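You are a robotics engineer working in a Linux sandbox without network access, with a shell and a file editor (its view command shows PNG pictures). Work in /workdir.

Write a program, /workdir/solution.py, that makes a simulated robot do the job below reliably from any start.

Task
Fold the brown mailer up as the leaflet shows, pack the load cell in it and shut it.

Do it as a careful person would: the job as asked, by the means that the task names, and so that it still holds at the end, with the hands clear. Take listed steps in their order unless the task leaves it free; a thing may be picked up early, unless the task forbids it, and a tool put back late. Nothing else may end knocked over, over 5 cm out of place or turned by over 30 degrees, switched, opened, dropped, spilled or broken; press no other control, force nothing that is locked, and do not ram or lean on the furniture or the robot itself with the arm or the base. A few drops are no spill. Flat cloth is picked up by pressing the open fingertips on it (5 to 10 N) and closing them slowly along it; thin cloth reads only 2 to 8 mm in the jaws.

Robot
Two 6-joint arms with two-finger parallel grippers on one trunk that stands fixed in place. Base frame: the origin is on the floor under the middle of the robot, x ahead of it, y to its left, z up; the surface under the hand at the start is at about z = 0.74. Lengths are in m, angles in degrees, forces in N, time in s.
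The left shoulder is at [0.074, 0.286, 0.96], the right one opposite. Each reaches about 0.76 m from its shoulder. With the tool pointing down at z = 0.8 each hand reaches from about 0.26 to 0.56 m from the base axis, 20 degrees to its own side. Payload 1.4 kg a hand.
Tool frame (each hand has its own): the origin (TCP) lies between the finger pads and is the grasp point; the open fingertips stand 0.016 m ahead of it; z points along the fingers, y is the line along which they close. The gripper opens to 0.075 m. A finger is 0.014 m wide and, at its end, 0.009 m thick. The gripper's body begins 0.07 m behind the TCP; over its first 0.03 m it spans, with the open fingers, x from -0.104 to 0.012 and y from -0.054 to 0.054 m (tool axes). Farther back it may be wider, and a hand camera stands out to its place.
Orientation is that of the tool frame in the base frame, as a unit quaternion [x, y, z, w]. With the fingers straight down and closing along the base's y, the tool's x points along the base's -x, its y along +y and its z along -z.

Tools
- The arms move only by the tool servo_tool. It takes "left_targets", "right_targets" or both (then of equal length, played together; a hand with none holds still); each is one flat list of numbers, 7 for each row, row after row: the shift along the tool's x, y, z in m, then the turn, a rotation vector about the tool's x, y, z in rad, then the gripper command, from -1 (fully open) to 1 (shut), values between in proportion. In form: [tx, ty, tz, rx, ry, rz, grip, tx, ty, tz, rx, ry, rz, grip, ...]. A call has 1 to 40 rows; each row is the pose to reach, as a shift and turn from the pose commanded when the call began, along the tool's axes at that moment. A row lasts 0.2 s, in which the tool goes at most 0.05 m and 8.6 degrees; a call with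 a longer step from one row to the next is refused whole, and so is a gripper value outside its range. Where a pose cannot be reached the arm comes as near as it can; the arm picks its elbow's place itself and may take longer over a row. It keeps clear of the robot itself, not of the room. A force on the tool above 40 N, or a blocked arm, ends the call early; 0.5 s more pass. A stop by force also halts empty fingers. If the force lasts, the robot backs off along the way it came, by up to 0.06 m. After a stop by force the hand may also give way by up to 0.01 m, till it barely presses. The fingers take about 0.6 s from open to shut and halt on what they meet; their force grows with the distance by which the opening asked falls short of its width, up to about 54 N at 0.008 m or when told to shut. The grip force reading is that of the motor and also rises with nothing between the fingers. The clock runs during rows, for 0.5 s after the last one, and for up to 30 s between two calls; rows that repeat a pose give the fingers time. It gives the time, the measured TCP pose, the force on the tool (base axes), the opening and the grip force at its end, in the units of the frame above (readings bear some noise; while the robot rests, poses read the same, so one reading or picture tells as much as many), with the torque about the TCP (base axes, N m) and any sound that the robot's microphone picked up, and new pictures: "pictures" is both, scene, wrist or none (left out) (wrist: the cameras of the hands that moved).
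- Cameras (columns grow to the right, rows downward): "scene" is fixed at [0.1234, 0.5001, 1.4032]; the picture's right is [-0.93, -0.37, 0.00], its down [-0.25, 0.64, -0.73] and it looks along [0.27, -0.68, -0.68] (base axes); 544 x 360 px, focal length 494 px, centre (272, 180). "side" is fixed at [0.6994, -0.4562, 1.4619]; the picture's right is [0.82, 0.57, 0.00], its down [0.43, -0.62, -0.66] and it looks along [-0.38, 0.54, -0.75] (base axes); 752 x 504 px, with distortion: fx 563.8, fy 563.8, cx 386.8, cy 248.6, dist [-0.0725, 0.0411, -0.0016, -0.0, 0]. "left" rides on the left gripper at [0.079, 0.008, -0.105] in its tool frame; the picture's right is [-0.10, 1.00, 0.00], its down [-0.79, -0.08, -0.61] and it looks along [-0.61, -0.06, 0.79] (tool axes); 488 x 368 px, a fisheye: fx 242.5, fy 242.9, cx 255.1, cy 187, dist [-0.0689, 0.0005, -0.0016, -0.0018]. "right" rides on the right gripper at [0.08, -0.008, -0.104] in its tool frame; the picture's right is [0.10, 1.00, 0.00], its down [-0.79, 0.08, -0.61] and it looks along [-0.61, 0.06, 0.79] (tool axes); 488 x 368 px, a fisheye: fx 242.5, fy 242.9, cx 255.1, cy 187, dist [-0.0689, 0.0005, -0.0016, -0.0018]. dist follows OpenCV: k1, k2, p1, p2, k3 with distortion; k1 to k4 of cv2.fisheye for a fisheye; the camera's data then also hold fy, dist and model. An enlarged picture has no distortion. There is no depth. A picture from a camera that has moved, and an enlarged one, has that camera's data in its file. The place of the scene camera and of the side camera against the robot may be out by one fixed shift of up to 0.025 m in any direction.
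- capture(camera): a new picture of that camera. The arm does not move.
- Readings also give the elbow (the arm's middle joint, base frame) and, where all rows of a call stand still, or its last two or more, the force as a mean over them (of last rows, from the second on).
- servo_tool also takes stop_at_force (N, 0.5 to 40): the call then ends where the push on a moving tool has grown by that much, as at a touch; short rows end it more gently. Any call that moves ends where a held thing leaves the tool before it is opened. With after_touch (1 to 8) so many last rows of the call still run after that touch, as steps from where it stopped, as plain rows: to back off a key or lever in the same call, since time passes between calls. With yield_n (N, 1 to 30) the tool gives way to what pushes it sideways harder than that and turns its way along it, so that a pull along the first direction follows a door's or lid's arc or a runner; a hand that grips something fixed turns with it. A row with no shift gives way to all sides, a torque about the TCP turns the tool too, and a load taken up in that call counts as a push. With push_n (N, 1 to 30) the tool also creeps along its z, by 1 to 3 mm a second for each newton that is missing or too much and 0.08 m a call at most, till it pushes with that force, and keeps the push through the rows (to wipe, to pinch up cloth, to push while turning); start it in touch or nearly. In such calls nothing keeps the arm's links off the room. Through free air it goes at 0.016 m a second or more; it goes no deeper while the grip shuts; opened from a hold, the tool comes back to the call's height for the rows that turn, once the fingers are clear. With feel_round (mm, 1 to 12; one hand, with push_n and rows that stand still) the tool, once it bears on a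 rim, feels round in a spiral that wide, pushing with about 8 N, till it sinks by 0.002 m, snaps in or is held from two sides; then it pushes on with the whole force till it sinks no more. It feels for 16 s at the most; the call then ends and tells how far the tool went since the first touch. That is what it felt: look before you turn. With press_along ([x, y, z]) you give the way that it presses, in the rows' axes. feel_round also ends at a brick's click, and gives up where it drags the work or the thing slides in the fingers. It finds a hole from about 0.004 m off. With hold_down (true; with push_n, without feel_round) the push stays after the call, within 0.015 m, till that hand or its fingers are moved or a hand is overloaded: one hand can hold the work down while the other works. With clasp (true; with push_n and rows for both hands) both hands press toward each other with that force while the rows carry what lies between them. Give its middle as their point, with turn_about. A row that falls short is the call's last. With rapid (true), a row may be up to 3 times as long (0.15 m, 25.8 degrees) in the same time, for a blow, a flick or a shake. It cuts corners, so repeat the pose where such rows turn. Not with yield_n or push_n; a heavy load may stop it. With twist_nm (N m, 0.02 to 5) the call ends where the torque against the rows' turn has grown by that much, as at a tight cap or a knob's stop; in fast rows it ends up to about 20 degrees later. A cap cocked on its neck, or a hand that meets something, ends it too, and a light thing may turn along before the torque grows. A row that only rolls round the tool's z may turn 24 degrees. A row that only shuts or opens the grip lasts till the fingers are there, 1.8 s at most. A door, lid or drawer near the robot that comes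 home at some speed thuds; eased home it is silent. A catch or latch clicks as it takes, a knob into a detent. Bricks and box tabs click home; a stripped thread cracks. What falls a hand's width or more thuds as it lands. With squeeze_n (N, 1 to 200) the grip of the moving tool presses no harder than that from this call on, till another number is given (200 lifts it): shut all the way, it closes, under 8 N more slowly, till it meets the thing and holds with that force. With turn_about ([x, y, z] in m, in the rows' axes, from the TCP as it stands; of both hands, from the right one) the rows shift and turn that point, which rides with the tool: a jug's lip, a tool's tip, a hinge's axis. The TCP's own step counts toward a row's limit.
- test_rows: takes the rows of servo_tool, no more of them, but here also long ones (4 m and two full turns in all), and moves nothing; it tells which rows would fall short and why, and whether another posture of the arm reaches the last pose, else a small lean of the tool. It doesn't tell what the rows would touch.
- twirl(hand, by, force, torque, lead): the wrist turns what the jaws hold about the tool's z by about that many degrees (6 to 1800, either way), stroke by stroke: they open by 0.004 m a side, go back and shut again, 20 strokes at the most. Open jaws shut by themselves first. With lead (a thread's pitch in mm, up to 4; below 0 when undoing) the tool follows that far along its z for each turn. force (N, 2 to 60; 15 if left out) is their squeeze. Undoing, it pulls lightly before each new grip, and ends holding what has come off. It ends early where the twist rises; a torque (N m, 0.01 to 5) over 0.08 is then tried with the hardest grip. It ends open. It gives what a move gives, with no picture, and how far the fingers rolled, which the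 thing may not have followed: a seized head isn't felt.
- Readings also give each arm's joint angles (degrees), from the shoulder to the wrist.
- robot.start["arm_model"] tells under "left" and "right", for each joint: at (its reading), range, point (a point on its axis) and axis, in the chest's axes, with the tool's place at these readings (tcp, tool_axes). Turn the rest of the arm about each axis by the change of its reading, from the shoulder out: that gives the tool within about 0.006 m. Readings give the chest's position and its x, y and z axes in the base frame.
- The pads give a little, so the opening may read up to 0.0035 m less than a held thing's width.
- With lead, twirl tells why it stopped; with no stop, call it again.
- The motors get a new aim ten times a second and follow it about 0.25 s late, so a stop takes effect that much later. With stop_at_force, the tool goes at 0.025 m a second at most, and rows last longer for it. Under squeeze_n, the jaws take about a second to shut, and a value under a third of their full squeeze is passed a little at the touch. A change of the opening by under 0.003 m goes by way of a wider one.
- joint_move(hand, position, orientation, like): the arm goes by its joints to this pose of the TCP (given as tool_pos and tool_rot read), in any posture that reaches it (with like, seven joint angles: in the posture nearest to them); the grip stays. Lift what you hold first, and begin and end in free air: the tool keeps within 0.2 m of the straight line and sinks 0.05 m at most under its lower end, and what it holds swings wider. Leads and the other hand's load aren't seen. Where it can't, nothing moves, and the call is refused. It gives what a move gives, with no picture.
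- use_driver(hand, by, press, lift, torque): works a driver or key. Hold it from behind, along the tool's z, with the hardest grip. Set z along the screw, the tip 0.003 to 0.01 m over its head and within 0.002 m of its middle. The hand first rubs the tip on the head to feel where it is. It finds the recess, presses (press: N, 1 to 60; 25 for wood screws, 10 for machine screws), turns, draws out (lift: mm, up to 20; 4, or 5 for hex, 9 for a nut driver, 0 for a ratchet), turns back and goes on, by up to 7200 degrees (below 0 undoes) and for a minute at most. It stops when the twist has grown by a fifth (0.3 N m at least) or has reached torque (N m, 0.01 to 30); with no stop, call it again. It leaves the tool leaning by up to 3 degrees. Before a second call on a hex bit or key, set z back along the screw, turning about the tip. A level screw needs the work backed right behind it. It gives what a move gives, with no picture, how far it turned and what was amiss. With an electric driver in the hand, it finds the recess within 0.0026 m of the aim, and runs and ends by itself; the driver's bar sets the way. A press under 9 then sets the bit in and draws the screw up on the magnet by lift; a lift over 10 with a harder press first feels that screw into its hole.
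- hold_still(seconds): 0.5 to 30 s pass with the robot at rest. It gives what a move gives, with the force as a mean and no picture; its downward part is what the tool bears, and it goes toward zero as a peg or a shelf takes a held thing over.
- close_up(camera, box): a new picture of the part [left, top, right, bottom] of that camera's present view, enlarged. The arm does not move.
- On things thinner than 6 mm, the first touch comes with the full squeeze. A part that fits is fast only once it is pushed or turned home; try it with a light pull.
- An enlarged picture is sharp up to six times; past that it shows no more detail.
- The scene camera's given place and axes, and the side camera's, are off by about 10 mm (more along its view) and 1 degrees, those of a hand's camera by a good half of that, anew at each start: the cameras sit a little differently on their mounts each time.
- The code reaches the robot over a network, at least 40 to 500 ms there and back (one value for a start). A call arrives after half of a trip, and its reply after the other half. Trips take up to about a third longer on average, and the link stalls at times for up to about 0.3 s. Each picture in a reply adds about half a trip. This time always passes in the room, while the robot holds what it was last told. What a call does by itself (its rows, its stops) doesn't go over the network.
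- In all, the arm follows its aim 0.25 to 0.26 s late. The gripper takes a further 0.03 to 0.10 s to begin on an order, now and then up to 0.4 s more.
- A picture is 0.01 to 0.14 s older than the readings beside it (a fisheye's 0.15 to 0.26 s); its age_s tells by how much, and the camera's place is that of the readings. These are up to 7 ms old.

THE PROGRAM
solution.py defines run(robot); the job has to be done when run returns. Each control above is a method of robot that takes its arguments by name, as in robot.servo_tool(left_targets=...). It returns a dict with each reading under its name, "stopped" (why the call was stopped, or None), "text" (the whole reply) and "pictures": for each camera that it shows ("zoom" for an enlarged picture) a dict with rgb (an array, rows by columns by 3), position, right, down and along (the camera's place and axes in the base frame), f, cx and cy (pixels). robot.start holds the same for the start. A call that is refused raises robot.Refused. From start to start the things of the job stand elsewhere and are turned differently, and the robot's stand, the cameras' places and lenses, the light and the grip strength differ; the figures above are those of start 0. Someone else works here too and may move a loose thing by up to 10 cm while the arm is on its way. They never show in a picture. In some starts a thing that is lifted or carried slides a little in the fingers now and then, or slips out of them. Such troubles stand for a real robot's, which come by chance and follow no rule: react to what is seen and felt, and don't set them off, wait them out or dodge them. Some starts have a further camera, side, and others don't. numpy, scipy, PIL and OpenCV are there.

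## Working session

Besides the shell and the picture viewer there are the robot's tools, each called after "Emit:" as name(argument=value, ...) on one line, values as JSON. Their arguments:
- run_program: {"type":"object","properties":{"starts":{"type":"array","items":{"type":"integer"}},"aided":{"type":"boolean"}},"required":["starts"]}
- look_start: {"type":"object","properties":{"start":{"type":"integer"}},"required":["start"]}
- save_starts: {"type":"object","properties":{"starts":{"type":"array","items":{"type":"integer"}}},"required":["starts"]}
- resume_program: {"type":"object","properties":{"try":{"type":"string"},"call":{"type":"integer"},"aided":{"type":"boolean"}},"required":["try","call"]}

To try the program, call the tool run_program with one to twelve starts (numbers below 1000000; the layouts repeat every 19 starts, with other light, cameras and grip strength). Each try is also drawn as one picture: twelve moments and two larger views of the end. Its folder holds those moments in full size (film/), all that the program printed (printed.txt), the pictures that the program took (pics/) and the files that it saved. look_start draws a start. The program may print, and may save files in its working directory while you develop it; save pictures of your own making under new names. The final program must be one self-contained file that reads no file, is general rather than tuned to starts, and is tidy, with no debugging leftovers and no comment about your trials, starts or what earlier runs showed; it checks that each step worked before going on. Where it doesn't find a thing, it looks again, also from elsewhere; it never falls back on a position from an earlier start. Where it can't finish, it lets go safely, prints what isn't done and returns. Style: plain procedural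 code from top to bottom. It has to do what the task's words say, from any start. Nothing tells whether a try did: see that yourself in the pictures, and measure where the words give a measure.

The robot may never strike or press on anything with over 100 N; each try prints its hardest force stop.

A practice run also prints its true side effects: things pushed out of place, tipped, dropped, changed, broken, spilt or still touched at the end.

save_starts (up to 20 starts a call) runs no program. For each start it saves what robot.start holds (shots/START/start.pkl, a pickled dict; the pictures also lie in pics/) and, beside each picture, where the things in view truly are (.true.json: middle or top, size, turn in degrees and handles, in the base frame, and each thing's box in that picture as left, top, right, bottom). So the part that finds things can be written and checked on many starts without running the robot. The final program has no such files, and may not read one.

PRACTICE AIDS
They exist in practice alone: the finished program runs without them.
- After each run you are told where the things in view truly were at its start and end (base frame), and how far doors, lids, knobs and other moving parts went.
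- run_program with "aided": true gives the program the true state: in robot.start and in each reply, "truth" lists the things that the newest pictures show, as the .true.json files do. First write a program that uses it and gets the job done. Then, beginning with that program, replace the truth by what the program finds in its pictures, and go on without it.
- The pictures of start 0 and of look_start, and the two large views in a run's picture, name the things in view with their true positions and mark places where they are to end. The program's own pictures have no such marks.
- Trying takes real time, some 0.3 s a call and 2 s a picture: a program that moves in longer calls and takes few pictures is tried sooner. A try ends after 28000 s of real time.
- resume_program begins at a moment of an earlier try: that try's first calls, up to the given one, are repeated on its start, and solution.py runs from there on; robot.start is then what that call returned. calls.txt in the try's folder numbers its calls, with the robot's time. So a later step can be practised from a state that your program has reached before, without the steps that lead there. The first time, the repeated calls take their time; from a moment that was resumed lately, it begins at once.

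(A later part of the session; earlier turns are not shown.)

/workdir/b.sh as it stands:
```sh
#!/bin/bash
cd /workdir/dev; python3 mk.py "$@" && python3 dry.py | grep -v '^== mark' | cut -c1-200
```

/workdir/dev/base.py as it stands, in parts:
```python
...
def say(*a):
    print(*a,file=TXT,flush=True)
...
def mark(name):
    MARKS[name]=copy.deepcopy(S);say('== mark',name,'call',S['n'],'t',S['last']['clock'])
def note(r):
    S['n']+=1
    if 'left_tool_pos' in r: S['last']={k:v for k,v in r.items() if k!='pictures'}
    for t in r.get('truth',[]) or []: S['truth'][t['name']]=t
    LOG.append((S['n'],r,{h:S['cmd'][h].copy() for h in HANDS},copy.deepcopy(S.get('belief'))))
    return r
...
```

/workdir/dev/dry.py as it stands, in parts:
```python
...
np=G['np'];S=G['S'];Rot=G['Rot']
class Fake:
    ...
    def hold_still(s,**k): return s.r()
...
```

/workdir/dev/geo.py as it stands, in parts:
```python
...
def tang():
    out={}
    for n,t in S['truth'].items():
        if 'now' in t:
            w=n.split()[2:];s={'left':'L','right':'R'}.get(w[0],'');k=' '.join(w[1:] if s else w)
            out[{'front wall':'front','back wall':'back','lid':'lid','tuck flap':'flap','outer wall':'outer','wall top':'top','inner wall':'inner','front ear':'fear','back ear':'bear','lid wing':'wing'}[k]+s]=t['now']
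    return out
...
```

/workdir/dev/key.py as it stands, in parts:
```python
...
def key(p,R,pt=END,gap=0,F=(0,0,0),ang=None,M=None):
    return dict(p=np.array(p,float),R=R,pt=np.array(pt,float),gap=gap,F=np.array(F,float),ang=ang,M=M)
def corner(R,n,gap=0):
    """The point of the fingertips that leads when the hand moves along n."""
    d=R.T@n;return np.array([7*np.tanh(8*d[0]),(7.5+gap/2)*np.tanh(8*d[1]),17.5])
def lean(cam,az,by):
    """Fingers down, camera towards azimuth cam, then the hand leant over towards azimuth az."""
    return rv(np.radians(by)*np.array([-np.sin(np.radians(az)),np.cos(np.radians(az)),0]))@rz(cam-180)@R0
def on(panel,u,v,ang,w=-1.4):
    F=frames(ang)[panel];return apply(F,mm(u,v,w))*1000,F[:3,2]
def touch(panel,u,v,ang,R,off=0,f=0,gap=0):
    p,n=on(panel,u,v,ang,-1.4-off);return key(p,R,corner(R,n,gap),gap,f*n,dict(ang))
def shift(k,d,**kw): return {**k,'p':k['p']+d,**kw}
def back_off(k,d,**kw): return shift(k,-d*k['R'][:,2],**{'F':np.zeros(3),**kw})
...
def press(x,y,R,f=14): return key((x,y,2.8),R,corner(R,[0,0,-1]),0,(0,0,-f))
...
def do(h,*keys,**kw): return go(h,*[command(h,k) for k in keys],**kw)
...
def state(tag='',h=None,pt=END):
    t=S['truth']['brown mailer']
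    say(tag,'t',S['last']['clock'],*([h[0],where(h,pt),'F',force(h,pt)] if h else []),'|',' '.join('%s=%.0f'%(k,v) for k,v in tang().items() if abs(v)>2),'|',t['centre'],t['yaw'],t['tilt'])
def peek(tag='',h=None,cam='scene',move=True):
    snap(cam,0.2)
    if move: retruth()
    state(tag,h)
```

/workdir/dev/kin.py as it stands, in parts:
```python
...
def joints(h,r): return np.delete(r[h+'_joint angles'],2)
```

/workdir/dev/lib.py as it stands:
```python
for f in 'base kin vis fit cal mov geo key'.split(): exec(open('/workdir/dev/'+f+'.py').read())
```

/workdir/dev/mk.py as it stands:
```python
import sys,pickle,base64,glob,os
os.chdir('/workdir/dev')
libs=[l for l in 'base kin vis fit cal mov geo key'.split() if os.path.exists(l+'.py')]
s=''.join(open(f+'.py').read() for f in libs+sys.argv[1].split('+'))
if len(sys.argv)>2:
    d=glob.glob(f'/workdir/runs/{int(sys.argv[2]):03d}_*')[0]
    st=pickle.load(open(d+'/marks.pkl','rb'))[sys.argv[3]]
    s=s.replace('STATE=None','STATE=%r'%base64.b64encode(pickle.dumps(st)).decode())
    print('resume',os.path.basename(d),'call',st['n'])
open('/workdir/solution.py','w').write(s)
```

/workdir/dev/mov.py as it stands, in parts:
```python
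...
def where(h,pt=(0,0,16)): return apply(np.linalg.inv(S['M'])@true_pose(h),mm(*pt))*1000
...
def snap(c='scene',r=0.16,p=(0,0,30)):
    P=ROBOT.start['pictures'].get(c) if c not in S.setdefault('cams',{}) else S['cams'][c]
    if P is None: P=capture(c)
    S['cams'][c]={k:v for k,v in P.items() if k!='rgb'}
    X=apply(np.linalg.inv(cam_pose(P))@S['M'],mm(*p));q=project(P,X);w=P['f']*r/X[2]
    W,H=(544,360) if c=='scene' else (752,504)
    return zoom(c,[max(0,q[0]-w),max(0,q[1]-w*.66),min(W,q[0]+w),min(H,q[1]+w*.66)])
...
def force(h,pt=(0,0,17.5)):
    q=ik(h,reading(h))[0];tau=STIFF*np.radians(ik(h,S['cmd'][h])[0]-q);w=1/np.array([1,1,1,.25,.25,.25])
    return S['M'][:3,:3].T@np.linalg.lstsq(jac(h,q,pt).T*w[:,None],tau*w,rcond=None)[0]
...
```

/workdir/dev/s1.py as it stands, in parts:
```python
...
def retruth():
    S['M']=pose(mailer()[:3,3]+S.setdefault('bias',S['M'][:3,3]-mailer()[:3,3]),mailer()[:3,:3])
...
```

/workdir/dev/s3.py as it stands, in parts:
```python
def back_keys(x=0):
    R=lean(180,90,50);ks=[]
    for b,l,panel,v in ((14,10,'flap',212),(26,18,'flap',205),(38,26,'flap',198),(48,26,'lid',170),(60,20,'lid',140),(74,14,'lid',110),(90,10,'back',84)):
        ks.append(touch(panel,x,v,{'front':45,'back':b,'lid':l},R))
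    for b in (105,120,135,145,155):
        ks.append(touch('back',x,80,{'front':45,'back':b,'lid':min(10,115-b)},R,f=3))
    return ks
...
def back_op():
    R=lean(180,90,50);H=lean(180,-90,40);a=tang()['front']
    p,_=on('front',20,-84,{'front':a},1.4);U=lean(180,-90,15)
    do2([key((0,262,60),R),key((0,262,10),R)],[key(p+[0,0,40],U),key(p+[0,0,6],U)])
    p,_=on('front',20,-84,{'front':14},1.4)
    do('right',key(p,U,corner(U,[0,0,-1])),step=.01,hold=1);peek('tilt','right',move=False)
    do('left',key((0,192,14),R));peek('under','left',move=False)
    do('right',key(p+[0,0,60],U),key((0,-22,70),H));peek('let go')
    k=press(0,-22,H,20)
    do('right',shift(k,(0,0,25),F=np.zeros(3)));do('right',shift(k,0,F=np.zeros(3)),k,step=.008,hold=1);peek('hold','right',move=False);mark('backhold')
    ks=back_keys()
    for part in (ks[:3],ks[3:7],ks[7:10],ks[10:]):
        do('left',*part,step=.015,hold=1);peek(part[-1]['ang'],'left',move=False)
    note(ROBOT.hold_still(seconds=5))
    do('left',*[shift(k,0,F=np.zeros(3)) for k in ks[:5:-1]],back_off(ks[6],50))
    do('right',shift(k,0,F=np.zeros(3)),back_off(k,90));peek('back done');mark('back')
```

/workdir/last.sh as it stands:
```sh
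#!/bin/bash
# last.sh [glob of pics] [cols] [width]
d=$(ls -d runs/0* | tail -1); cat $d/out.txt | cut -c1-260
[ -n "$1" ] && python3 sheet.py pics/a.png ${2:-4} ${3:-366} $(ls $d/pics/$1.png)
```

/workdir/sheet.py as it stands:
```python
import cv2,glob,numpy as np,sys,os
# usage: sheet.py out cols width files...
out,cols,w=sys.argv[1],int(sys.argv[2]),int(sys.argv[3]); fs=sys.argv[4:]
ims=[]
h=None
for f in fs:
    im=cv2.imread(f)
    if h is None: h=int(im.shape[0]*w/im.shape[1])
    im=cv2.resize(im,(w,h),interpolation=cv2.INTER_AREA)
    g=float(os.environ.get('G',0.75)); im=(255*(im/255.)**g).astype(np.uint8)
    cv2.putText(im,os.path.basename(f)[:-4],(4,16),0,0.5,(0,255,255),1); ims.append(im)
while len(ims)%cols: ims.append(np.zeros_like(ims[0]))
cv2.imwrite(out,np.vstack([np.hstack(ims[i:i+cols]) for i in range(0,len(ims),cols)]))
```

View /workdir/pics/a.png

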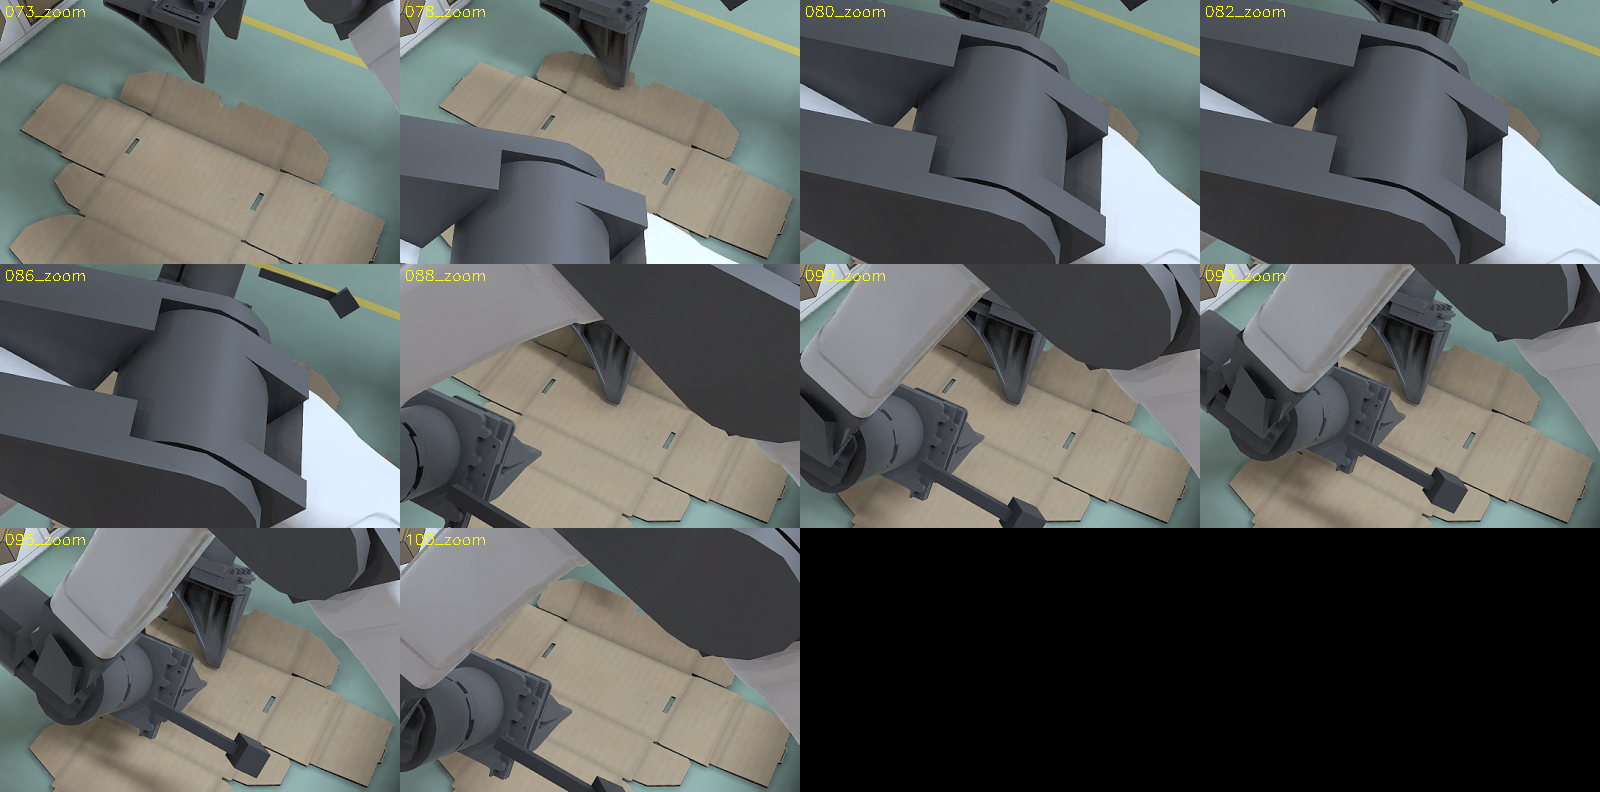

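```bash
cd /workdir/dev; cat > e13.py <<'E'
def main():
    retruth();h='right'
    do('left',key((0,60,130),lean(180,90,20)))
    U=lean(180,-90,15);p,_=on('front',20,-84,{'front':46},1.4)
    do(h,key(p+[0,0,40],U),key(p+[0,0,6],U))
    for a in (40,30,20,10,0,-10,-20):
        p,_=on('front',20,-84,{'front':a},1.4)
        do(h,key(p,U,corner(U,[0,0,-1])),step=.01,hold=1,pictures='wrist');state(a,h)
    snap('side',.25)
    do(h,key(p+[0,0,90],U),hold=1,pictures='wrist');retruth();state('off')
    k=press(0,20,lean(180,90,35),14)
    do('left',shift(k,(0,0,30),F=np.zeros(3)));do('left',shift(k,0,F=np.zeros(3)),k,step=.008,hold=1)
    a=tang()['front'];R=lean(180,-90,55);k=touch('front',20,-84,{'front':a},R,6)
    do(h,shift(k,(0,-25,30)),shift(k,(0,-25,0)),k)
    for a in (35,45,55,70,85,100,115,130,145,160,175,190,205,175,160,145,130,115,100,85,70,55):
        do(h,touch('front',20,-84,{'front':a},R),step=.01,hold=1,pictures='wrist')
        pt=corner(R,on('front',0,0,tang())[1]);p=where(h,pt);F=force(h,pt)
        say(a,'%.0f'%tang()['front'],p,F,'M %.0f'%((p[2]-1.4)*F[1]-(p[1]+44)*F[2]))
E
../b.sh s1+s3+e13 28 carried
```

```text
resume 028_start10 call 48
DRY 59 {'ltable': -13}
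DRY 60 {'ltable': -13}
DRY 61 {'ltable': -13}
35 46 [ 20.  -77.6  23.2] [-0. -0.  0.] M 0
DRY 62 {'ltable': -13}
45 46 [ 20.  -73.3  28.7] [-0.  0. -0.] M 0
DRY 63 {'ltable': -13}
55 46 [ 20.  -68.1  33.4] [-0. -0.  0.] M 0
DRY 64 {'ltable': -13}
70 46 [ 20.  -59.   38.5] [-0. -0.  0.] M -0
DRY 65 {'ltable': -13}
85 46 [ 20.  -48.9  41.1] [ 0. -0.  0.] M -0
DRY 66 {'ltable': -13}
100 46 [ 20.  -38.4  41. ] [ 0.  0. -0.] M 0
DRY 67 {'ltable': -13}
115 46 [ 20.  -27.9  39. ] [-0. -0.  0.] M -0
DRY 68 {'ltable': -13}
130 46 [ 20.  -12.5  42.8] [-0. -0.  0.] M -0
DRY 69 {'ltable': -13}
145 46 [20.  -3.5 37.7] [-0. -0.  0.] M -0
DRY 70 {'ltable': -13}
160 46 [20.   1.7 28.7] [-0. -0.  0.] M -0
DRY 71 {'ltable': -13}
175 46 [20.   4.3 18.6] [-0.  0. -0.] M 0
DRY 72 {'ltable': -13}
190 46 [20.   4.2  8.1] [-0. -0.  0.] M -0
DRY 73 {'ltable': -13, 'rtable': -1}
205 46 [20.   1.4 -1.9] [-0. -0.  0.] M -0
DRY 74 {'ltable': -13}
175 46 [20.   4.3 18.6] [-0. -0.  0.] M -0
DRY 75 {'ltable': -13}
160 46 [20.   1.7 28.7] [-0. -0.  0.] M -0
DRY 76 {'ltable': -13}
145 46 [20.  -3.5 37.7] [-0. -0.  0.] M -0
DRY 77 {'ltable': -13}
130 46 [ 20.  -12.5  42.8] [-0. -0.  0.] M -0
DRY 78 {'ltable': -13}
115 46 [ 20.  -27.9  39. ] [-0. -0.  0.] M -0
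DRY 79 {'ltable': -13}
100 46 [ 20.  -38.4  41. ] [-0. -0.  0.] M -0
DRY 80 {'ltable': -13}
85 46 [ 20.  -48.9  41.1] [-0. -0.  0.] M -0
DRY 81 {'ltable': -13}
70 46 [ 20.  -59.   38.5] [-0. -0.  0.] M -0
DRY 82 {'ltable': -13}
55 46 [ 20.  -68.1  33.4] [-0. -0.  0.] M -0
```

Emit:
resume_program(try="028_start10", call=48, aided=true)

```text
start 10: the program ran to its end; ended at 143 s after 25 calls; force stops 1, the hardest at 40 N; side effects: cell box front is still touched; picture: runs/029_start10/film.png
truly, at the start (base frame, m): brown mailer middle [0.4, 0.043, 0.741], turned -73.0 degrees; load cell middle [0.547, -0.141, 0.758], turned 27.0 degrees; brown mailer inside top [0.404, 0.044, 0.743], turned -73.0 degrees; brown mailer left front ear middle [0.31, 0.108, 0.741], turned to -0.0 degrees (shut 90.0, open 0.0); red cable nut middle [0.435, -0.377, 0.897], turned -90.0 degrees; brown mailer left outer wall middle [0.371, 0.137, 0.741], turned to -0.0 degrees (shut 90.0, open 0.0); cable bushing middle [0.435, -0.377, 0.881], turned -90.0 degrees; brown mailer left wall top middle [0.363, 0.163, 0.741], turned to -0.0 degrees (shut 90.0, open 0.0); brown mailer front wall middle [0.335, 0.023, 0.741], turned to 0.0 degrees (shut 90.0, open 0.0); blue head plate middle [0.435, -0.377, 0.869], turned -90.0 degrees; brown mailer left inner wall middle [0.355, 0.189, 0.741], turned to -0.0 degrees (shut 90.0, open 0.0); rubber middle [0.435, -0.377, 0.855], turned -90.0 degrees; neck disc middle [0.435, -0.377, 0.842], turned -90.0 degrees; brown mailer left back ear middle [0.438, 0.148, 0.741], turned to 0.0 degrees (shut 90.0, open 0.0); rubber middle [0.435, -0.377, 0.83], turned -90.0 degrees; brown mailer back wall middle [0.466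, 0.064, 0.741], turned to -0.0 degrees (shut 90.0, open 0.0)
truly, at the end (base frame, m): brown mailer middle [0.394, 0.114, 0.742], turned 3.0 degrees; load cell middle [0.547, -0.141, 0.758], turned 27.0 degrees; brown mailer inside top [0.394, 0.118, 0.743], turned 3.0 degrees; brown mailer front wall middle [0.396, 0.074, 0.765], turned to 98.5 degrees (shut 90.0, open 0.0); brown mailer back wall middle [0.39, 0.182, 0.742], turned to -0.0 degrees (shut 90.0, open 0.0); brown mailer right front ear middle [0.485, 0.078, 0.764], turned to -1.1 degrees (shut 90.0, open 0.0); brown mailer right outer wall middle [0.492, 0.119, 0.742], turned to 0.1 degrees (shut 90.0, open 0.0); brown mailer left outer wall middle [0.296, 0.109, 0.742], turned to 0.4 degrees (shut 90.0, open 0.0); brown mailer left front ear middle [0.308, 0.068, 0.764], turned to -1.1 degrees (shut 90.0, open 0.0); brown mailer right back ear middle [0.479, 0.185, 0.742], turned to 0.3 degrees (shut 90.0, open 0.0); brown mailer left back ear middle [0.302, 0.176, 0.742], turned to 1.1 degrees (shut 90.0, open 0.0); brown mailer right wall top middle [0.52, 0.121, 0.742], turned to 0.0 degrees (shut 90.0, open 0.0); brown mailer lid middle [0.387, 0.249, 0.742], turned to 0.0 degrees (shut 90.0, open 0.0); brown mailer left wall top middle [0.268, 0.107, 0.742], turned to -0.0 degrees (shut 90.0, open 0.0); brown mailer right inner wall middle [0.547, 0.122, 0.742], turned to 0.0 degrees (shut 90.0, open 0.0); brown mailer right lid wing middle [0.466, 0.253, 0.742], turned to 0.1 degrees (shut 90.0, open 0.0)
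truly, parts that move: brown mailer left front ear turns from 90 (shut) to 0 (open) degrees: -0 at the start, -1.1 to -0 on the way, -1.1 at the end; brown mailer left outer wall turns from 90 (shut) to 0 (open) degrees: -0 at the start, -0 to 1.2 on the way, 0.4 at the end; brown mailer left wall top turns from 90 (shut) to 0 (open) degrees: -0 at the start, -0 to -0 on the way, -0 at the end; brown mailer front wall turns from 90 (shut) to 0 (open) degrees: 0 at the start, 0 to 134.5 on the way, 98.5 at the end; brown mailer left inner wall turns from 90 (shut) to 0 (open) degrees: -0 at the start, -0 to -0 on the way, -0 at the end; brown mailer left back ear turns from 90 (shut) to 0 (open) degrees: 0 at the start, 0 to 1.1 on the way, 1.1 at the end; brown mailer back wall turns from 90 (shut) to 0 (open) degrees: -0 at the start, -0 to 0.5 on the way, -0 at the end; brown mailer right front ear turns from 90 (shut) to 0 (open) degrees: 0.2 at the start, -1.1 to 0.2 on the way, -1.1 at the end
```

```bash
cd /workdir; ./last.sh '*zoom*' 1 600
```

```text
40 t 115.2 r [ 19.8 -68.8  31.8] F [-0.1  0.4 -0.7] | front=46 | [0.397, 0.096, 0.742] 2.0 0
30 t 116.3 r [ 21.4 -70.2  27.9] F [-0.1  0.3 -0.9] | front=44 | [0.397, 0.096, 0.741] 2.0 0
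20 t 117.4 r [ 21.5 -72.4  23.5] F [-0.1  0.3 -1.4] | front=37 | [0.397, 0.096, 0.741] 2.0 0
10 t 118.5 r [ 21.3 -73.7  19. ] F [ 0.1  0.6 -2.1] | front=34 | [0.397, 0.096, 0.745] 2.0 4
0 t 119.6 r [ 20.8 -75.2  11. ] F [ 0.   0.5 -1.8] | front=31 | [0.397, 0.094, 0.755] 2.0 17
-10 t 120.7 r [ 20.4 -75.2   3.6] F [ 0.1  0.5 -1.7] | front=32 | [0.397, 0.09, 0.766] 2.0 32
-20 t 121.7 r [ 20.1 -74.7   3.1] F [ 0.3  1.6 -4. ] | front=32 | [0.397, 0.09, 0.765] 2.0 32
off t 123.6 | front=35 | [0.393, 0.089, 0.742] 1.0 0
35 38 [ 19.4 -81.2  21.9] [ 0.1  1.5 -0.5] M 12
45 45 [ 18.9 -77.2  24.3] [0.  1.  0.1] M 27
55 52 [ 18.7 -74.1  27. ] [0.1 1.8 0.3] M 54
70 64 [ 19.2 -67.1  31.5] [ 0.1  2.6 -0. ] M 78
85 79 [ 19.4 -58.3  34.3] [ 0.3  3.5 -0.3] M 112
100 92 [ 19.4 -50.   35.4] [ 0.2  4.6 -0.7] M 152
115 109 [ 19.6 -39.7  33.9] [ 0.2  4.8 -0.9] M 162
130 126 [ 19.8 -34.9  24.4] [ 0.2  6.2 -0.5] M 147
145 134 [ 20.  -33.3  18. ] [ 0.5  8.8 -2.3] M 170
STOP stopped in row 3 (left hand): the force on the tool passed its limit at 40 N (the readings are from after the stop); the commanded pose is now the measured one
  File "solution.py", line 33, in run
  File "solution.py", line 551, in main
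  File "solution.py", line 426, in do
  File "solution.py", line 84, in go
  File "solution.py", line 72, in play
    if r['stopped'] or any('reach' in k for k in r): raise RuntimeError('stopped or short')
RuntimeError: stopped or short
== mark end call 73 t 143.0
```

```bash
cd /workdir; python3 - <<'E'
exec(open('/workdir/dev/lib.py').read())
L=pickle.load(open('runs/029_start10/log.pkl','rb'))
for n,r,c,_ in L[-13:]:
    if 'left_tool_pos' in r: print(n,r['left_tool_pos'],r['left_wrist_force'],r['left_ft_torque'],r['right_tool_pos'],r['right_wrist_force'],joints('left',r))
print(L[-1][1]['text'][:600])
E
ls runs/029_start10/film runs/029_start10/pics | tail -32; python3 sheet.py pics/a.png 4 450 $(ls runs/029_start10/pics/*right.png | tail -4)
```

```text
61 [0.3934, 0.1229, 0.7928] [-3.9, 1.2, 1.4] [0.18, -0.01, 0.03] [0.415, 0.022, 0.8377] [0.9, 0.1, -0.9] [ 11.7  39.  105.5  28.   56.   19.8]
62 [0.3919, 0.1256, 0.7581] [-1.9, 0.9, 13.0] [-0.01, -0.14, 0.0] [0.4151, 0.022, 0.8378] [-0.3, -0.7, -1.0] [ 11.8  44.  106.3  22.8  57.1  19.5]
63 [0.3922, 0.1261, 0.7581] [0.7, -0.6, 12.2] [0.1, -0.08, 0.04] [0.4127, -0.004, 0.774] [-6.8, -2.5, 3.2] [ 11.7  44.  106.3  22.8  57.   19.5]
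64 [0.392, 0.1257, 0.7581] [-1.7, 0.9, 12.8] [-0.03, -0.15, -0.01] [0.4127, -0.0034, 0.7748] [-1.3, -1.4, 0.4] [ 11.8  44.  106.2  22.8  57.   19.5]
65 [0.392, 0.1257, 0.7581] [-1.3, 0.6, 12.9] [0.01, -0.18, 0.01] [0.4119, 0.0006, 0.7773] [0.4, -0.7, -0.5] [ 11.8  44.  106.2  22.8  57.   19.5]
66 [0.392, 0.1258, 0.7581] [-2.2, -0.1, 12.8] [0.05, -0.13, 0.0] [0.4116, 0.0038, 0.7802] [-7.5, -1.3, 1.1] [ 11.8  44.  106.2  22.9  57.   19.5]
67 [0.392, 0.1257, 0.7581] [-1.2, 0.5, 13.0] [-0.03, -0.19, 0.01] [0.4115, 0.0108, 0.7848] [-2.0, -3.9, -2.0] [ 11.8  44.  106.2  22.9  57.   19.5]
68 [0.392, 0.1257, 0.7581] [-1.6, -0.3, 13.3] [-0.05, -0.17, -0.01] [0.4113, 0.0196, 0.7877] [-1.1, -2.8, -0.5] [ 11.8  44.  106.2  22.9  57.   19.5]
69 [0.392, 0.1258, 0.758] [-2.3, 0.4, 13.5] [-0.04, -0.17, 0.01] [0.4107, 0.028, 0.7889] [-2.4, -5.6, 0.4] [ 11.8  44.  106.2  22.9  57.   19.5]
70 [0.392, 0.1258, 0.758] [-1.4, 1.2, 13.3] [-0.01, -0.15, 0.01] [0.4104, 0.0384, 0.7876] [-3.0, -5.3, 1.5] [ 11.8  44.  106.2  22.9  57.   19.5]
71 [0.392, 0.1258, 0.758] [-0.7, 0.0, 13.6] [0.04, -0.15, -0.04] [0.4104, 0.0486, 0.7852] [-2.0, -6.0, 0.7] [ 11.7  44.  106.2  22.9  57.   19.5]
72 [0.3924, 0.1261, 0.758] [-1.6, 1.6, 13.4] [-0.06, -0.19, 0.0] [0.4107, 0.0534, 0.783] [-2.0, -8.7, 3.1] [ 11.7  44.  106.2  22.9  57.1  19.5]
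73 [0.3949, 0.1241, 0.7658] [1.3, 0.5, 0.8] [-0.09, 0.03, 0.03] [0.4133, 0.0567, 0.7883] [1.4, -1.0, 1.2] [ 11.3  43.5 105.7  23.6  55.4  20.1]
clock: 143.0
left_tool_pos: [0.3949, 0.1241, 0.7658]
left_tool_rot: [-0.055, 0.952, -0.302, -0.023]
left_wrist_force: [1.3, 0.5, 0.8]
left_ft_torque: [-0.09, 0.03, 0.03]
left_opening: 0.0
left_grip_force: 0.1
left_joint angles: [11.3, 43.5, 0.0, 105.7, 23.6, 55.4, 20.1]
left_elbow: [0.2606, 0.2619, 1.1531]
right_tool_pos: [0.4133, 0.0567, 0.7883]
right_tool_rot: [-0.011, 0.881, 0.473, -0.021]
right_wrist_force: [1.4, -1.0, 1.2]
right_ft_torque: [-0.09, 0.02, -0.03]
right_opening: 0.0
right_grip_force: 42.0
right_joint angles: [28.5, 54.8, 0.0, 91.7, 0.9, 41.0, 42.2]
right_elbow: [0.2664, -0.18
082_right.json
082_right.png
083_right.json
083_right.png
085_right.json
085_right.png
086_side.json
086_side.png
087_zoom.json
087_zoom.png
088_right.json
088_right.png
093_right.json
093_right.png
094_right.json
094_right.png
095_right.json
095_right.png
096_right.json
096_right.png
098_right.json
098_right.png
099_right.json
099_right.png
100_right.json
100_right.png
101_right.json
101_right.png
102_right.json
102_right.png
103_right.json
103_right.png
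```

View /workdir/pics/a.png

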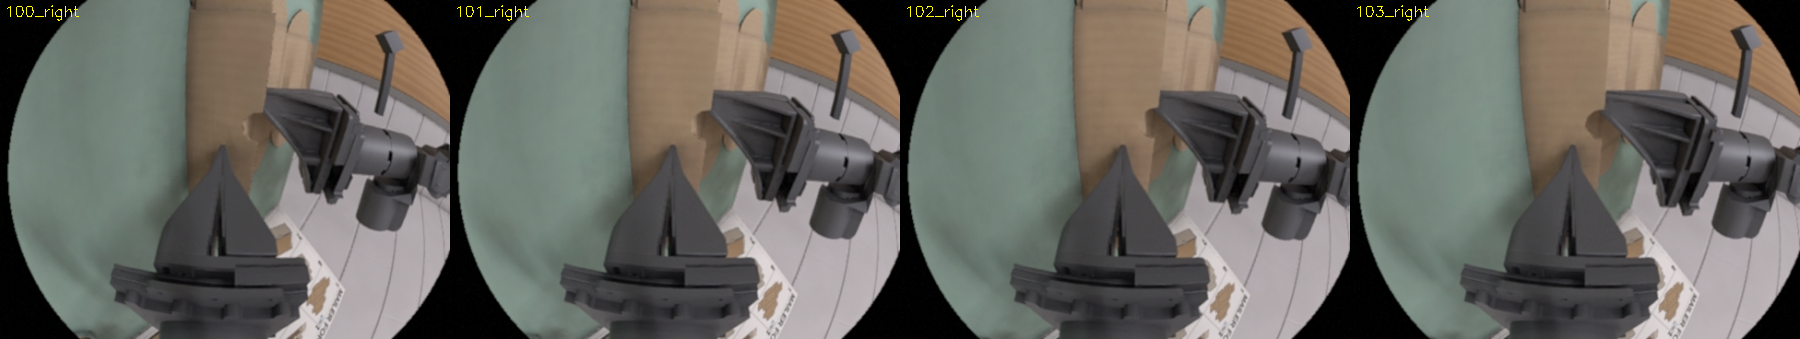

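```bash
cd /workdir; python3 - <<'E'
exec(open('/workdir/dev/lib.py').read())
L=pickle.load(open('runs/029_start10/log.pkl','rb'))
for n,r,c,_ in L[-13:]:
    t={x['name']:x for x in r.get('truth',[])}
    if 'brown mailer' in t: print(n,r['clock'],t['brown mailer']['centre'],t['brown mailer']['yaw'],t['brown mailer front wall']['now'],r['right_wrist_force'])
E
cat dev/e7.py dev/e8.py | head -40
```

```text
61 125.1 [0.393, 0.089, 0.742] 1.0 35.4 [0.9, 0.1, -0.9]
62 128.1 [0.393, 0.089, 0.741] 1.0 35.4 [-0.3, -0.7, -1.0]
63 130.8 [0.393, 0.089, 0.741] 1.0 37.6 [-6.8, -2.5, 3.2]
64 131.8 [0.393, 0.089, 0.741] 1.0 38.1 [-1.3, -1.4, 0.4]
65 132.9 [0.393, 0.089, 0.741] 1.0 44.6 [0.4, -0.7, -0.5]
66 134.0 [0.393, 0.089, 0.742] 1.0 51.6 [-7.5, -1.3, 1.1]
67 135.2 [0.393, 0.089, 0.741] 1.0 63.6 [-2.0, -3.9, -2.0]
68 136.6 [0.393, 0.089, 0.741] 1.0 78.7 [-1.1, -2.8, -0.5]
69 137.8 [0.393, 0.089, 0.742] 1.0 92.2 [-2.4, -5.6, 0.4]
70 139.2 [0.393, 0.089, 0.742] 1.0 109.2 [-3.0, -5.3, 1.5]
71 140.4 [0.393, 0.089, 0.742] 1.0 126.1 [-2.0, -6.0, 0.7]
72 141.8 [0.393, 0.089, 0.741] 1.0 134.5 [-2.0, -8.7, 3.1]
73 143.0 [0.395, 0.103, 0.742] 2.0 115.4 [1.4, -1.0, 1.2]
def arc(th,R,off=1.4):
    t=np.radians(th);return -44-R*np.cos(t)-off*np.sin(t),1.4+R*np.sin(t)-off*np.cos(t)
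def main():
    hold('right',66,34,ori(-45,-48,0),18);mark('hold');h='left';x=-22
    trials=[(1,ori(180,0,3),(0,7.5,17.5),4,3),(1,ori(180,0,-3),(0,7.5,17.5),4,3),(1,ori(180,0,12),(0,7.5,17.5),4,3),(1,ori(180,15,3),(7,7.5,17.5),4,3),
            (0,ori(180,0,8),(0,-18.75,17.5),4,3),(1,ori(180,0,3),(0,7.5,17.5),7,3)]
    for g,W,pt,N,D in trials:
        say('trial',g,np.round(np.degrees(W[:2,2])),N,D)
        go(h,(cmd(h,(x,-102,25),W,pt),g),cmd(h,(x,-102,10),W,pt))
        go(h,cmd(h,(x,-102,0),W,pt,(0,0,-D)),step=.005,hold=1);rep(h,'',pt)
        go(h,cmd(h,(x,-92.4,0),W,pt,(0,N+2,-D)),step=.005,hold=2);rep(h,'',pt)
        zoom(h,[195,125,315,205])
        for z in (2,4,7,10):
            go(h,cmd(h,(x,-92.4,z),W,pt,(0,N+2,-D+z*.3)),step=.003,hold=1);rep(h,z,pt)
            capture(h) if z==10 else None
        say(angles())
        zoom(h,[195,125,315,205])
        go(h,cmd(h,(x,-102,25),W,pt),step=.012)
def main():
    h='left';x=-28;w=72
    def look(tag,r):
        G=seen(h,r['pictures'][h],tang());o=opening(h)/2
        rep(h,tag,(0,o+3.7,17.5));say('   open %.1f grip %.1f'%(2*o,r[h+'_grip_force']),'seen out',apply(G,mm(0,-o,17.5))*1000,'in',apply(G,mm(0,o+3.7,17.5))*1000)
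    for sq,press,roll,turn in ((10,22,5,6),(16,26,5,6),(24,30,5,6),(16,26,7,6)):
        say('trial',sq,press,roll,turn)
        W=ori(180,0,roll);pt=(0,w/2+3.7,17.5);y=-98+w+3.7
        go(h,(cmd(h,(x,y,60),W,pt),grip_for(w)),cmd(h,(x,y,16),W,pt));relook(h)
        mid=(0,w/2-16,17.5);P=np.array([x,y,2.8])+W@(np.array(mid)-pt)
        go(h,cmd(h,P,W,mid),cmd(h,P,W,mid,(0,0,-press)),step=.008,hold=1)
        look('squeeze',go(h,(S['cmd'][h],1),hold=6,squeeze_n=sq,pictures='wrist'))
        pt=(0,opening(h)/2+7.5,17.5);P=where(h,pt);P[2]=2.8
        look('lift',go(h,*[cmd(h,P,ori(180,0,a),pt,(0,0,-press)) for a in (0,-6,-12,-18,-24,-28)],step=.02,turn=turn+1,hold=1,pictures='wrist'))
        go(h,(S['cmd'][h],-1),hold=2,squeeze_n=200)
        look('up',go(h,cmd(h,P+[0,0,50],ori(180,0,0),pt),hold=2,pictures='wrist'))
        if tang()['front']>5: break
    mark('a')
```

```bash
cd /workdir/dev; python3 - <<'E'
s=open('s3.py').read()
s=s.replace("for b in (105,120,135,145,155):","for b in (100,110,120,128):").replace("min(10,115-b)},R,f=3)","min(10,115-b)},R,f=4)")
s=s.replace("""    p,_=on('front',20,-84,{'front':14},1.4)
    do('right',key(p,U,corner(U,[0,0,-1])),step=.01,hold=1)""","""    p=np.array([20,-78,4.])
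    do('right',key(p,U,corner(U,[0,0,-1]),F=(0,0,-1.5)),step=.01,hold=1)""")
s=s.replace("do('right',key(p+[0,0,60],U),key((0,-22,70),H));peek","do('right',key(p+[0,0,40],U),step=.01);do('right',key(p+[0,0,60],U),key((0,-22,70),H));peek")
s=s.replace("(ks[:3],ks[3:7],ks[7:10],ks[10:])","(ks[:3],ks[3:7],ks[7:])").replace("seconds=5","seconds=10")
open('s3.py','w').write(s)
s=open('key.py').read()
s=s.replace("def peek(tag='',h=None,cam='scene',move=True):","def peek(tag='',h=None,cam='side',move=True):")
open('key.py','w').write(s)
E
cat > e12.py <<'E'
def main():
    retruth()
    do('left',key((0,60,130),lean(180,90,20)))
    back_op()
E
../b.sh s1+s3+e12 28 carried
```

```text
resume 028_start10 call 48
DRY 55 {'rtable': -57}
DRY 56 {'rtable': -57}
DRY 57 {'rtable': -57}
DRY 58 {'rtable': -57}
DRY 60 {'rtable': -57}
```

Emit:
resume_program(try="028_start10", call=48, aided=true)

```text
start 10: the program ran to its end; ended at 150 s after 23 calls; force stops 0; side effects: none; picture: runs/030_start10/film.png
truly, at the start (base frame, m): brown mailer middle [0.4, 0.043, 0.741], turned -73.0 degrees; load cell middle [0.547, -0.141, 0.758], turned 27.0 degrees; brown mailer inside top [0.404, 0.044, 0.743], turned -73.0 degrees; brown mailer left front ear middle [0.31, 0.108, 0.741], turned to -0.0 degrees (shut 90.0, open 0.0); red cable nut middle [0.435, -0.377, 0.897], turned -90.0 degrees; brown mailer left outer wall middle [0.371, 0.137, 0.741], turned to -0.0 degrees (shut 90.0, open 0.0); cable bushing middle [0.435, -0.377, 0.881], turned -90.0 degrees; brown mailer left wall top middle [0.363, 0.163, 0.741], turned to -0.0 degrees (shut 90.0, open 0.0); brown mailer front wall middle [0.335, 0.023, 0.741], turned to 0.0 degrees (shut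 90.0, open 0.0); blue head plate middle [0.435, -0.377, 0.869], turned -90.0 degrees; brown mailer left inner wall middle [0.355, 0.189, 0.741], turned to -0.0 degrees (shut 90.0, open 0.0); rubber middle [0.435, -0.377, 0.855], turned -90.0 degrees; neck disc middle [0.435, -0.377, 0.842], turned -90.0 degrees; brown mailer left back ear middle [0.438, 0.148, 0.741], turned to 0.0 degrees (shut 90.0, open 0.0); rubber middle [0.435, -0.377, 0.83], turned -90.0 degrees; brown mailer back wall middle [0.466, 0.064, 0.741], turned to -0.0 degrees (shut 90.0, open 0.0)
truly, at the end (base frame, m): brown mailer middle [0.396, 0.089, 0.742], turned -1.0 degrees; load cell middle [0.547, -0.141, 0.758], turned 27.0 degrees; brown mailer inside top [0.396, 0.093, 0.743], turned -1.0 degrees; brown mailer front wall middle [0.395, 0.025, 0.756], turned to 35.5 degrees (shut 90.0, open 0.0); brown mailer lid middle [0.398, 0.224, 0.742], turned to -0.6 degrees (shut 90.0, open 0.0); brown mailer back wall middle [0.397, 0.158, 0.742], turned to 0.4 degrees (shut 90.0, open 0.0); brown mailer left lid wing middle [0.319, 0.226, 0.742], turned to 0.9 degrees (shut 90.0, open 0.0); brown mailer right lid wing middle [0.477, 0.223, 0.742], turned to 0.1 degrees (shut 90.0, open 0.0); brown mailer tuck flap middle [0.398, 0.287, 0.742], turned to 1.0 degrees (shut 90.0, open 0.0); brown mailer left front ear middle [0.307, 0.028, 0.755], turned to 0.0 degrees (shut 90.0, open 0.0); brown mailer right front ear middle [0.483, 0.025, 0.755], turned to 0.2 degrees (shut 90.0, open 0.0); brown mailer left back ear middle [0.308, 0.157, 0.742], turned to 1.0 degrees (shut 90.0, open 0.0); brown mailer right back ear middle [0.485, 0.155, 0.742], turned to 0.1 degrees (shut 90.0, open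 0.0); brown mailer left outer wall middle [0.298, 0.09, 0.742], turned to 0.5 degrees (shut 90.0, open 0.0); brown mailer right outer wall middle [0.494, 0.088, 0.742], turned to 0.3 degrees (shut 90.0, open 0.0); brown mailer left wall top middle [0.27, 0.091, 0.742], turned to -0.0 degrees (shut 90.0, open 0.0)
truly, parts that move: brown mailer left front ear turns from 90 (shut) to 0 (open) degrees: -0 at the start, -0 to -0 on the way, 0 at the end; brown mailer left outer wall turns from 90 (shut) to 0 (open) degrees: -0 at the start, -0 to 0.6 on the way, 0.5 at the end; brown mailer left wall top turns from 90 (shut) to 0 (open) degrees: -0 at the start, -0 to -0 on the way, -0 at the end; brown mailer front wall turns from 90 (shut) to 0 (open) degrees: 0 at the start, 0 to 45.7 on the way, 35.5 at the end; brown mailer left inner wall turns from 90 (shut) to 0 (open) degrees: -0 at the start, -0 to -0 on the way, -0 at the end; brown mailer left back ear turns from 90 (shut) to 0 (open) degrees: 0 at the start, 0 to 1.1 on the way, 1 at the end; brown mailer back wall turns from 90 (shut) to 0 (open) degrees: -0 at the start, -0 to 5.6 on the way, 0.4 at the end; brown mailer right front ear turns from 90 (shut) to 0 (open) degrees: 0.2 at the start, 0.2 to 0.2 on the way, 0.2 at the end
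```

```bash
cd /workdir; ./last.sh '*zoom*' 4 400
```

```text
tilt t 115.8 r [ 19.8 -73.1   7.4] F [-0.   0.7 -2.2] | front=32 | [0.397, 0.093, 0.76] 1.0 24
under t 117.4 l [ -0.5 193.6  12.8] F [ 0.3 -0.4 -0.1] | front=32 | [0.397, 0.093, 0.76] 1.0 24
let go t 120.8 | front=35 | [0.397, 0.091, 0.747] -1.0 7
hold t 126.7 r [ -2.2 -22.8  -0.9] F [ -0.5   0.6 -18. ] | front=36 back=6 lid=5 | [0.396, 0.088, 0.741] -1.0 0
== mark backhold call 61 t 126.7
{'front': 45, 'back': 38, 'lid': 26} t 129.9 l [  0.2 136.5 118. ] F [ 0.2 -0.4 -0. ] | front=36 | [0.396, 0.088, 0.741] -1.0 0
{'front': 45, 'back': 90, 'lid': 10} t 133.1 l [ 1.2 51.9 37. ] F [ 0.  -1.2 -0.8] | front=36 | [0.396, 0.088, 0.741] -1.0 0
{'front': 45, 'back': 128, 'lid': -13} t 135.2 l [-1.6 20.6 28. ] F [-0.2 -0.9 -1.1] | front=36 | [0.396, 0.088, 0.741] -1.0 0
back done t 150.3 | front=36 | [0.396, 0.089, 0.742] -1.0 0
== mark back call 71 t 150.3
== mark end call 71 t 150.3
```

View /workdir/pics/a.png

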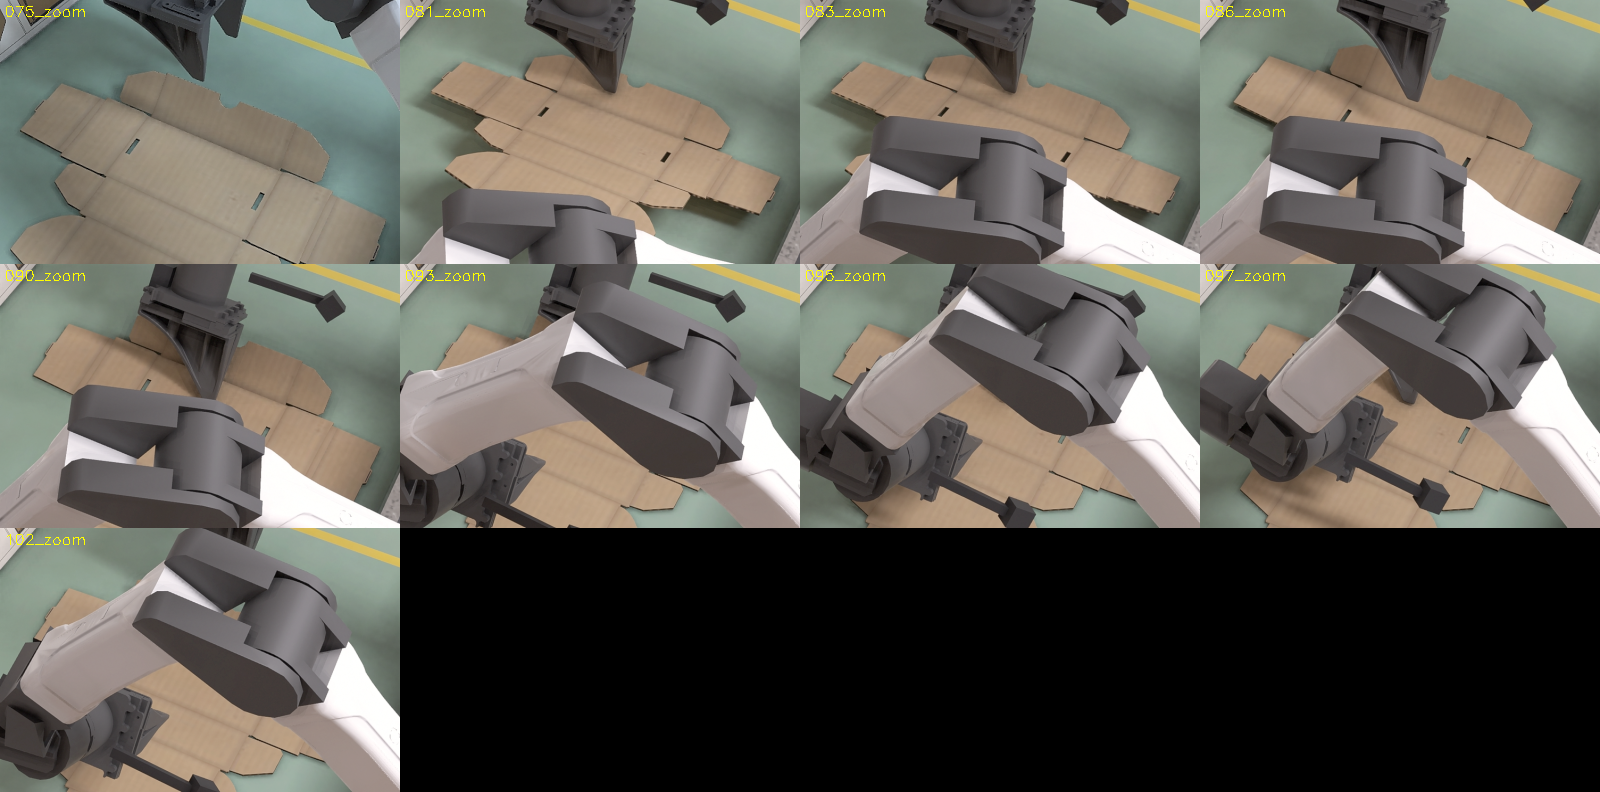

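```bash
cd /workdir/dev; python3 - <<'E'
s=open('s3.py').read()
a=s.index("    for b,l,panel,v in");b=s.index("    for b in (100")
s=s[:a]+"""    for r,a in ((142,15),(140,35),(138,52),(120,62),(95,71),(65,80),(42,90)):
        ks.append(key((x,44+r*np.cos(np.radians(a)),r*np.sin(np.radians(a))),R,(0,-7.5,17.5),ang={'back':a}))
"""+s[b:]
open('s3.py','w').write(s)
E
cat > e12.py <<'E'
def main():
    retruth();H=lean(180,-90,40);k=press(0,-22,H,20)
    ks=back_keys()
    for part in (ks[:3],ks[3:7],ks[7:]):
        do('left',*part,step=.015,hold=1,pictures='both');state(part[-1]['ang'],'left')
    note(ROBOT.hold_still(seconds=10))
    do('left',*[shift(k,0,F=np.zeros(3)) for k in ks[:5:-1]],back_off(ks[6],50))
    do('right',shift(k,0,F=np.zeros(3)),back_off(k,90),pictures='both');retruth();state('back done');mark('back')
E
../b.sh s1+s3+e12 30 backhold
```

```text
resume 030_start10 call 61
DRY 61 {'rtable': -56}
DRY 62 {'rtable': -56}
DRY 63 {'rtable': -56}
DRY 65 {'rtable': -56}
```

Emit:
resume_program(try="030_start10", call=61, aided=true)

```text
start 10: the program ran to its end; ended at 149 s after 6 calls; force stops 0; side effects: cell box lid is still touched; picture: runs/031_start10/film.png
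truly, at the start (base frame, m): brown mailer middle [0.4, 0.043, 0.741], turned -73.0 degrees; load cell middle [0.547, -0.141, 0.758], turned 27.0 degrees; brown mailer inside top [0.404, 0.044, 0.743], turned -73.0 degrees; brown mailer left front ear middle [0.31, 0.108, 0.741], turned to -0.0 degrees (shut 90.0, open 0.0); red cable nut middle [0.435, -0.377, 0.897], turned -90.0 degrees; brown mailer left outer wall middle [0.371, 0.137, 0.741], turned to -0.0 degrees (shut 90.0, open 0.0); cable bushing middle [0.435, -0.377, 0.881], turned -90.0 degrees; brown mailer left wall top middle [0.363, 0.163, 0.741], turned to -0.0 degrees (shut 90.0, open 0.0); brown mailer front wall middle [0.335, 0.023, 0.741], turned to 0.0 degrees (shut 90.0, open 0.0); blue head plate middle [0.435, -0.377, 0.869], turned -90.0 degrees; brown mailer left inner wall middle [0.355, 0.189, 0.741], turned to -0.0 degrees (shut 90.0, open 0.0); rubber middle [0.435, -0.377, 0.855], turned -90.0 degrees; neck disc middle [0.435, -0.377, 0.842], turned -90.0 degrees; brown mailer left back ear middle [0.438, 0.148, 0.741], turned to 0.0 degrees (shut 90.0, open 0.0); rubber middle [0.435, -0.377, 0.83], turned -90.0 degrees; brown mailer back wall middle [0.466, 0.064, 0.741], turned to -0.0 degrees (shut 90.0, open 0.0)
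truly, at the end (base frame, m): brown mailer middle [0.396, 0.088, 0.741], turned -1.0 degrees; load cell middle [0.547, -0.141, 0.758], turned 27.0 degrees; brown mailer inside top [0.396, 0.092, 0.743], turned -1.0 degrees; brown mailer lid middle [0.397, 0.177, 0.793], turned to 83.5 degrees (shut 90.0, open 0.0); brown mailer tuck flap middle [0.397, 0.172, 0.856], turned to -1.3 degrees (shut 90.0, open 0.0); brown mailer front wall middle [0.395, 0.024, 0.755], turned to 35.5 degrees (shut 90.0, open 0.0); brown mailer left lid wing middle [0.318, 0.178, 0.794], turned to -1.1 degrees (shut 90.0, open 0.0); brown mailer back wall middle [0.397, 0.156, 0.746], turned to 11.3 degrees (shut 90.0, open 0.0); brown mailer right lid wing middle [0.476, 0.176, 0.794], turned to -1.1 degrees (shut 90.0, open 0.0); brown mailer left front ear middle [0.307, 0.027, 0.755], turned to 0.0 degrees (shut 90.0, open 0.0); brown mailer right front ear middle [0.484, 0.024, 0.755], turned to 0.2 degrees (shut 90.0, open 0.0); brown mailer left back ear middle [0.308, 0.156, 0.746], turned to 1.0 degrees (shut 90.0, open 0.0); brown mailer right back ear middle [0.485, 0.153, 0.746], turned to 0.1 degrees (shut 90.0, open 0.0); brown mailer left outer wall middle [0.298, 0.089, 0.742], turned to 0.6 degrees (shut 90.0, open 0.0); brown mailer right outer wall middle [0.494, 0.087, 0.742], turned to 0.3 degrees (shut 90.0, open 0.0); brown mailer left wall top middle [0.27, 0.09, 0.742], turned to -0.0 degrees (shut 90.0, open 0.0)
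truly, parts that move: brown mailer left front ear turns from 90 (shut) to 0 (open) degrees: -0 at the start, -0 to -0 on the way, 0 at the end; brown mailer left outer wall turns from 90 (shut) to 0 (open) degrees: -0 at the start, -0 to 0.6 on the way, 0.6 at the end; brown mailer left wall top turns from 90 (shut) to 0 (open) degrees: -0 at the start, -0 to -0 on the way, -0 at the end; brown mailer front wall turns from 90 (shut) to 0 (open) degrees: 0 at the start, 0 to 45.7 on the way, 35.5 at the end; brown mailer left inner wall turns from 90 (shut) to 0 (open) degrees: -0 at the start, -0 to -0 on the way, -0 at the end; brown mailer left back ear turns from 90 (shut) to 0 (open) degrees: 0 at the start, 0 to 1.1 on the way, 1 at the end; brown mailer back wall turns from 90 (shut) to 0 (open) degrees: -0 at the start, -0 to 34.5 on the way, 11.3 at the end; brown mailer right front ear turns from 90 (shut) to 0 (open) degrees: 0.2 at the start, 0.2 to 0.2 on the way, 0.2 at the end
```

```bash
cd /workdir; ./last.sh; d=$(ls -d runs/0* | tail -1);  python3 sheet.py pics/a.png 4 400 $(ls $d/pics/*right.png | tail -4) $(ls $d/pics/*left.png | tail -4)
```

```text
{'back': 52} t 129.4 l [ -0.8 144.6  98.9] F [ 0.8 -3.8 -0.9] | front=36 back=34 lid=15 flap=2 | [0.396, 0.089, 0.741] -1.0 0
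{'back': 90} t 132.4 l [ 1.5 46.1 49.3] F [ 0.4 -1.9 -4.1] | front=36 back=10 lid=124 | [0.396, 0.089, 0.741] -1.0 0
{'front': 45, 'back': 128, 'lid': -13} t 134.1 l [ 0.6 30.1 42.1] F [ 1.2 -9.6 -8.6] | front=36 back=23 lid=137 wingL=-3 wingR=-3 flap=-7 | [0.396, 0.089, 0.741] -1.0 0
back done t 149.2 | front=36 back=11 lid=84 | [0.396, 0.088, 0.741] -1.0 0
== mark back call 67 t 149.2
== mark end call 67 t 149.2
```

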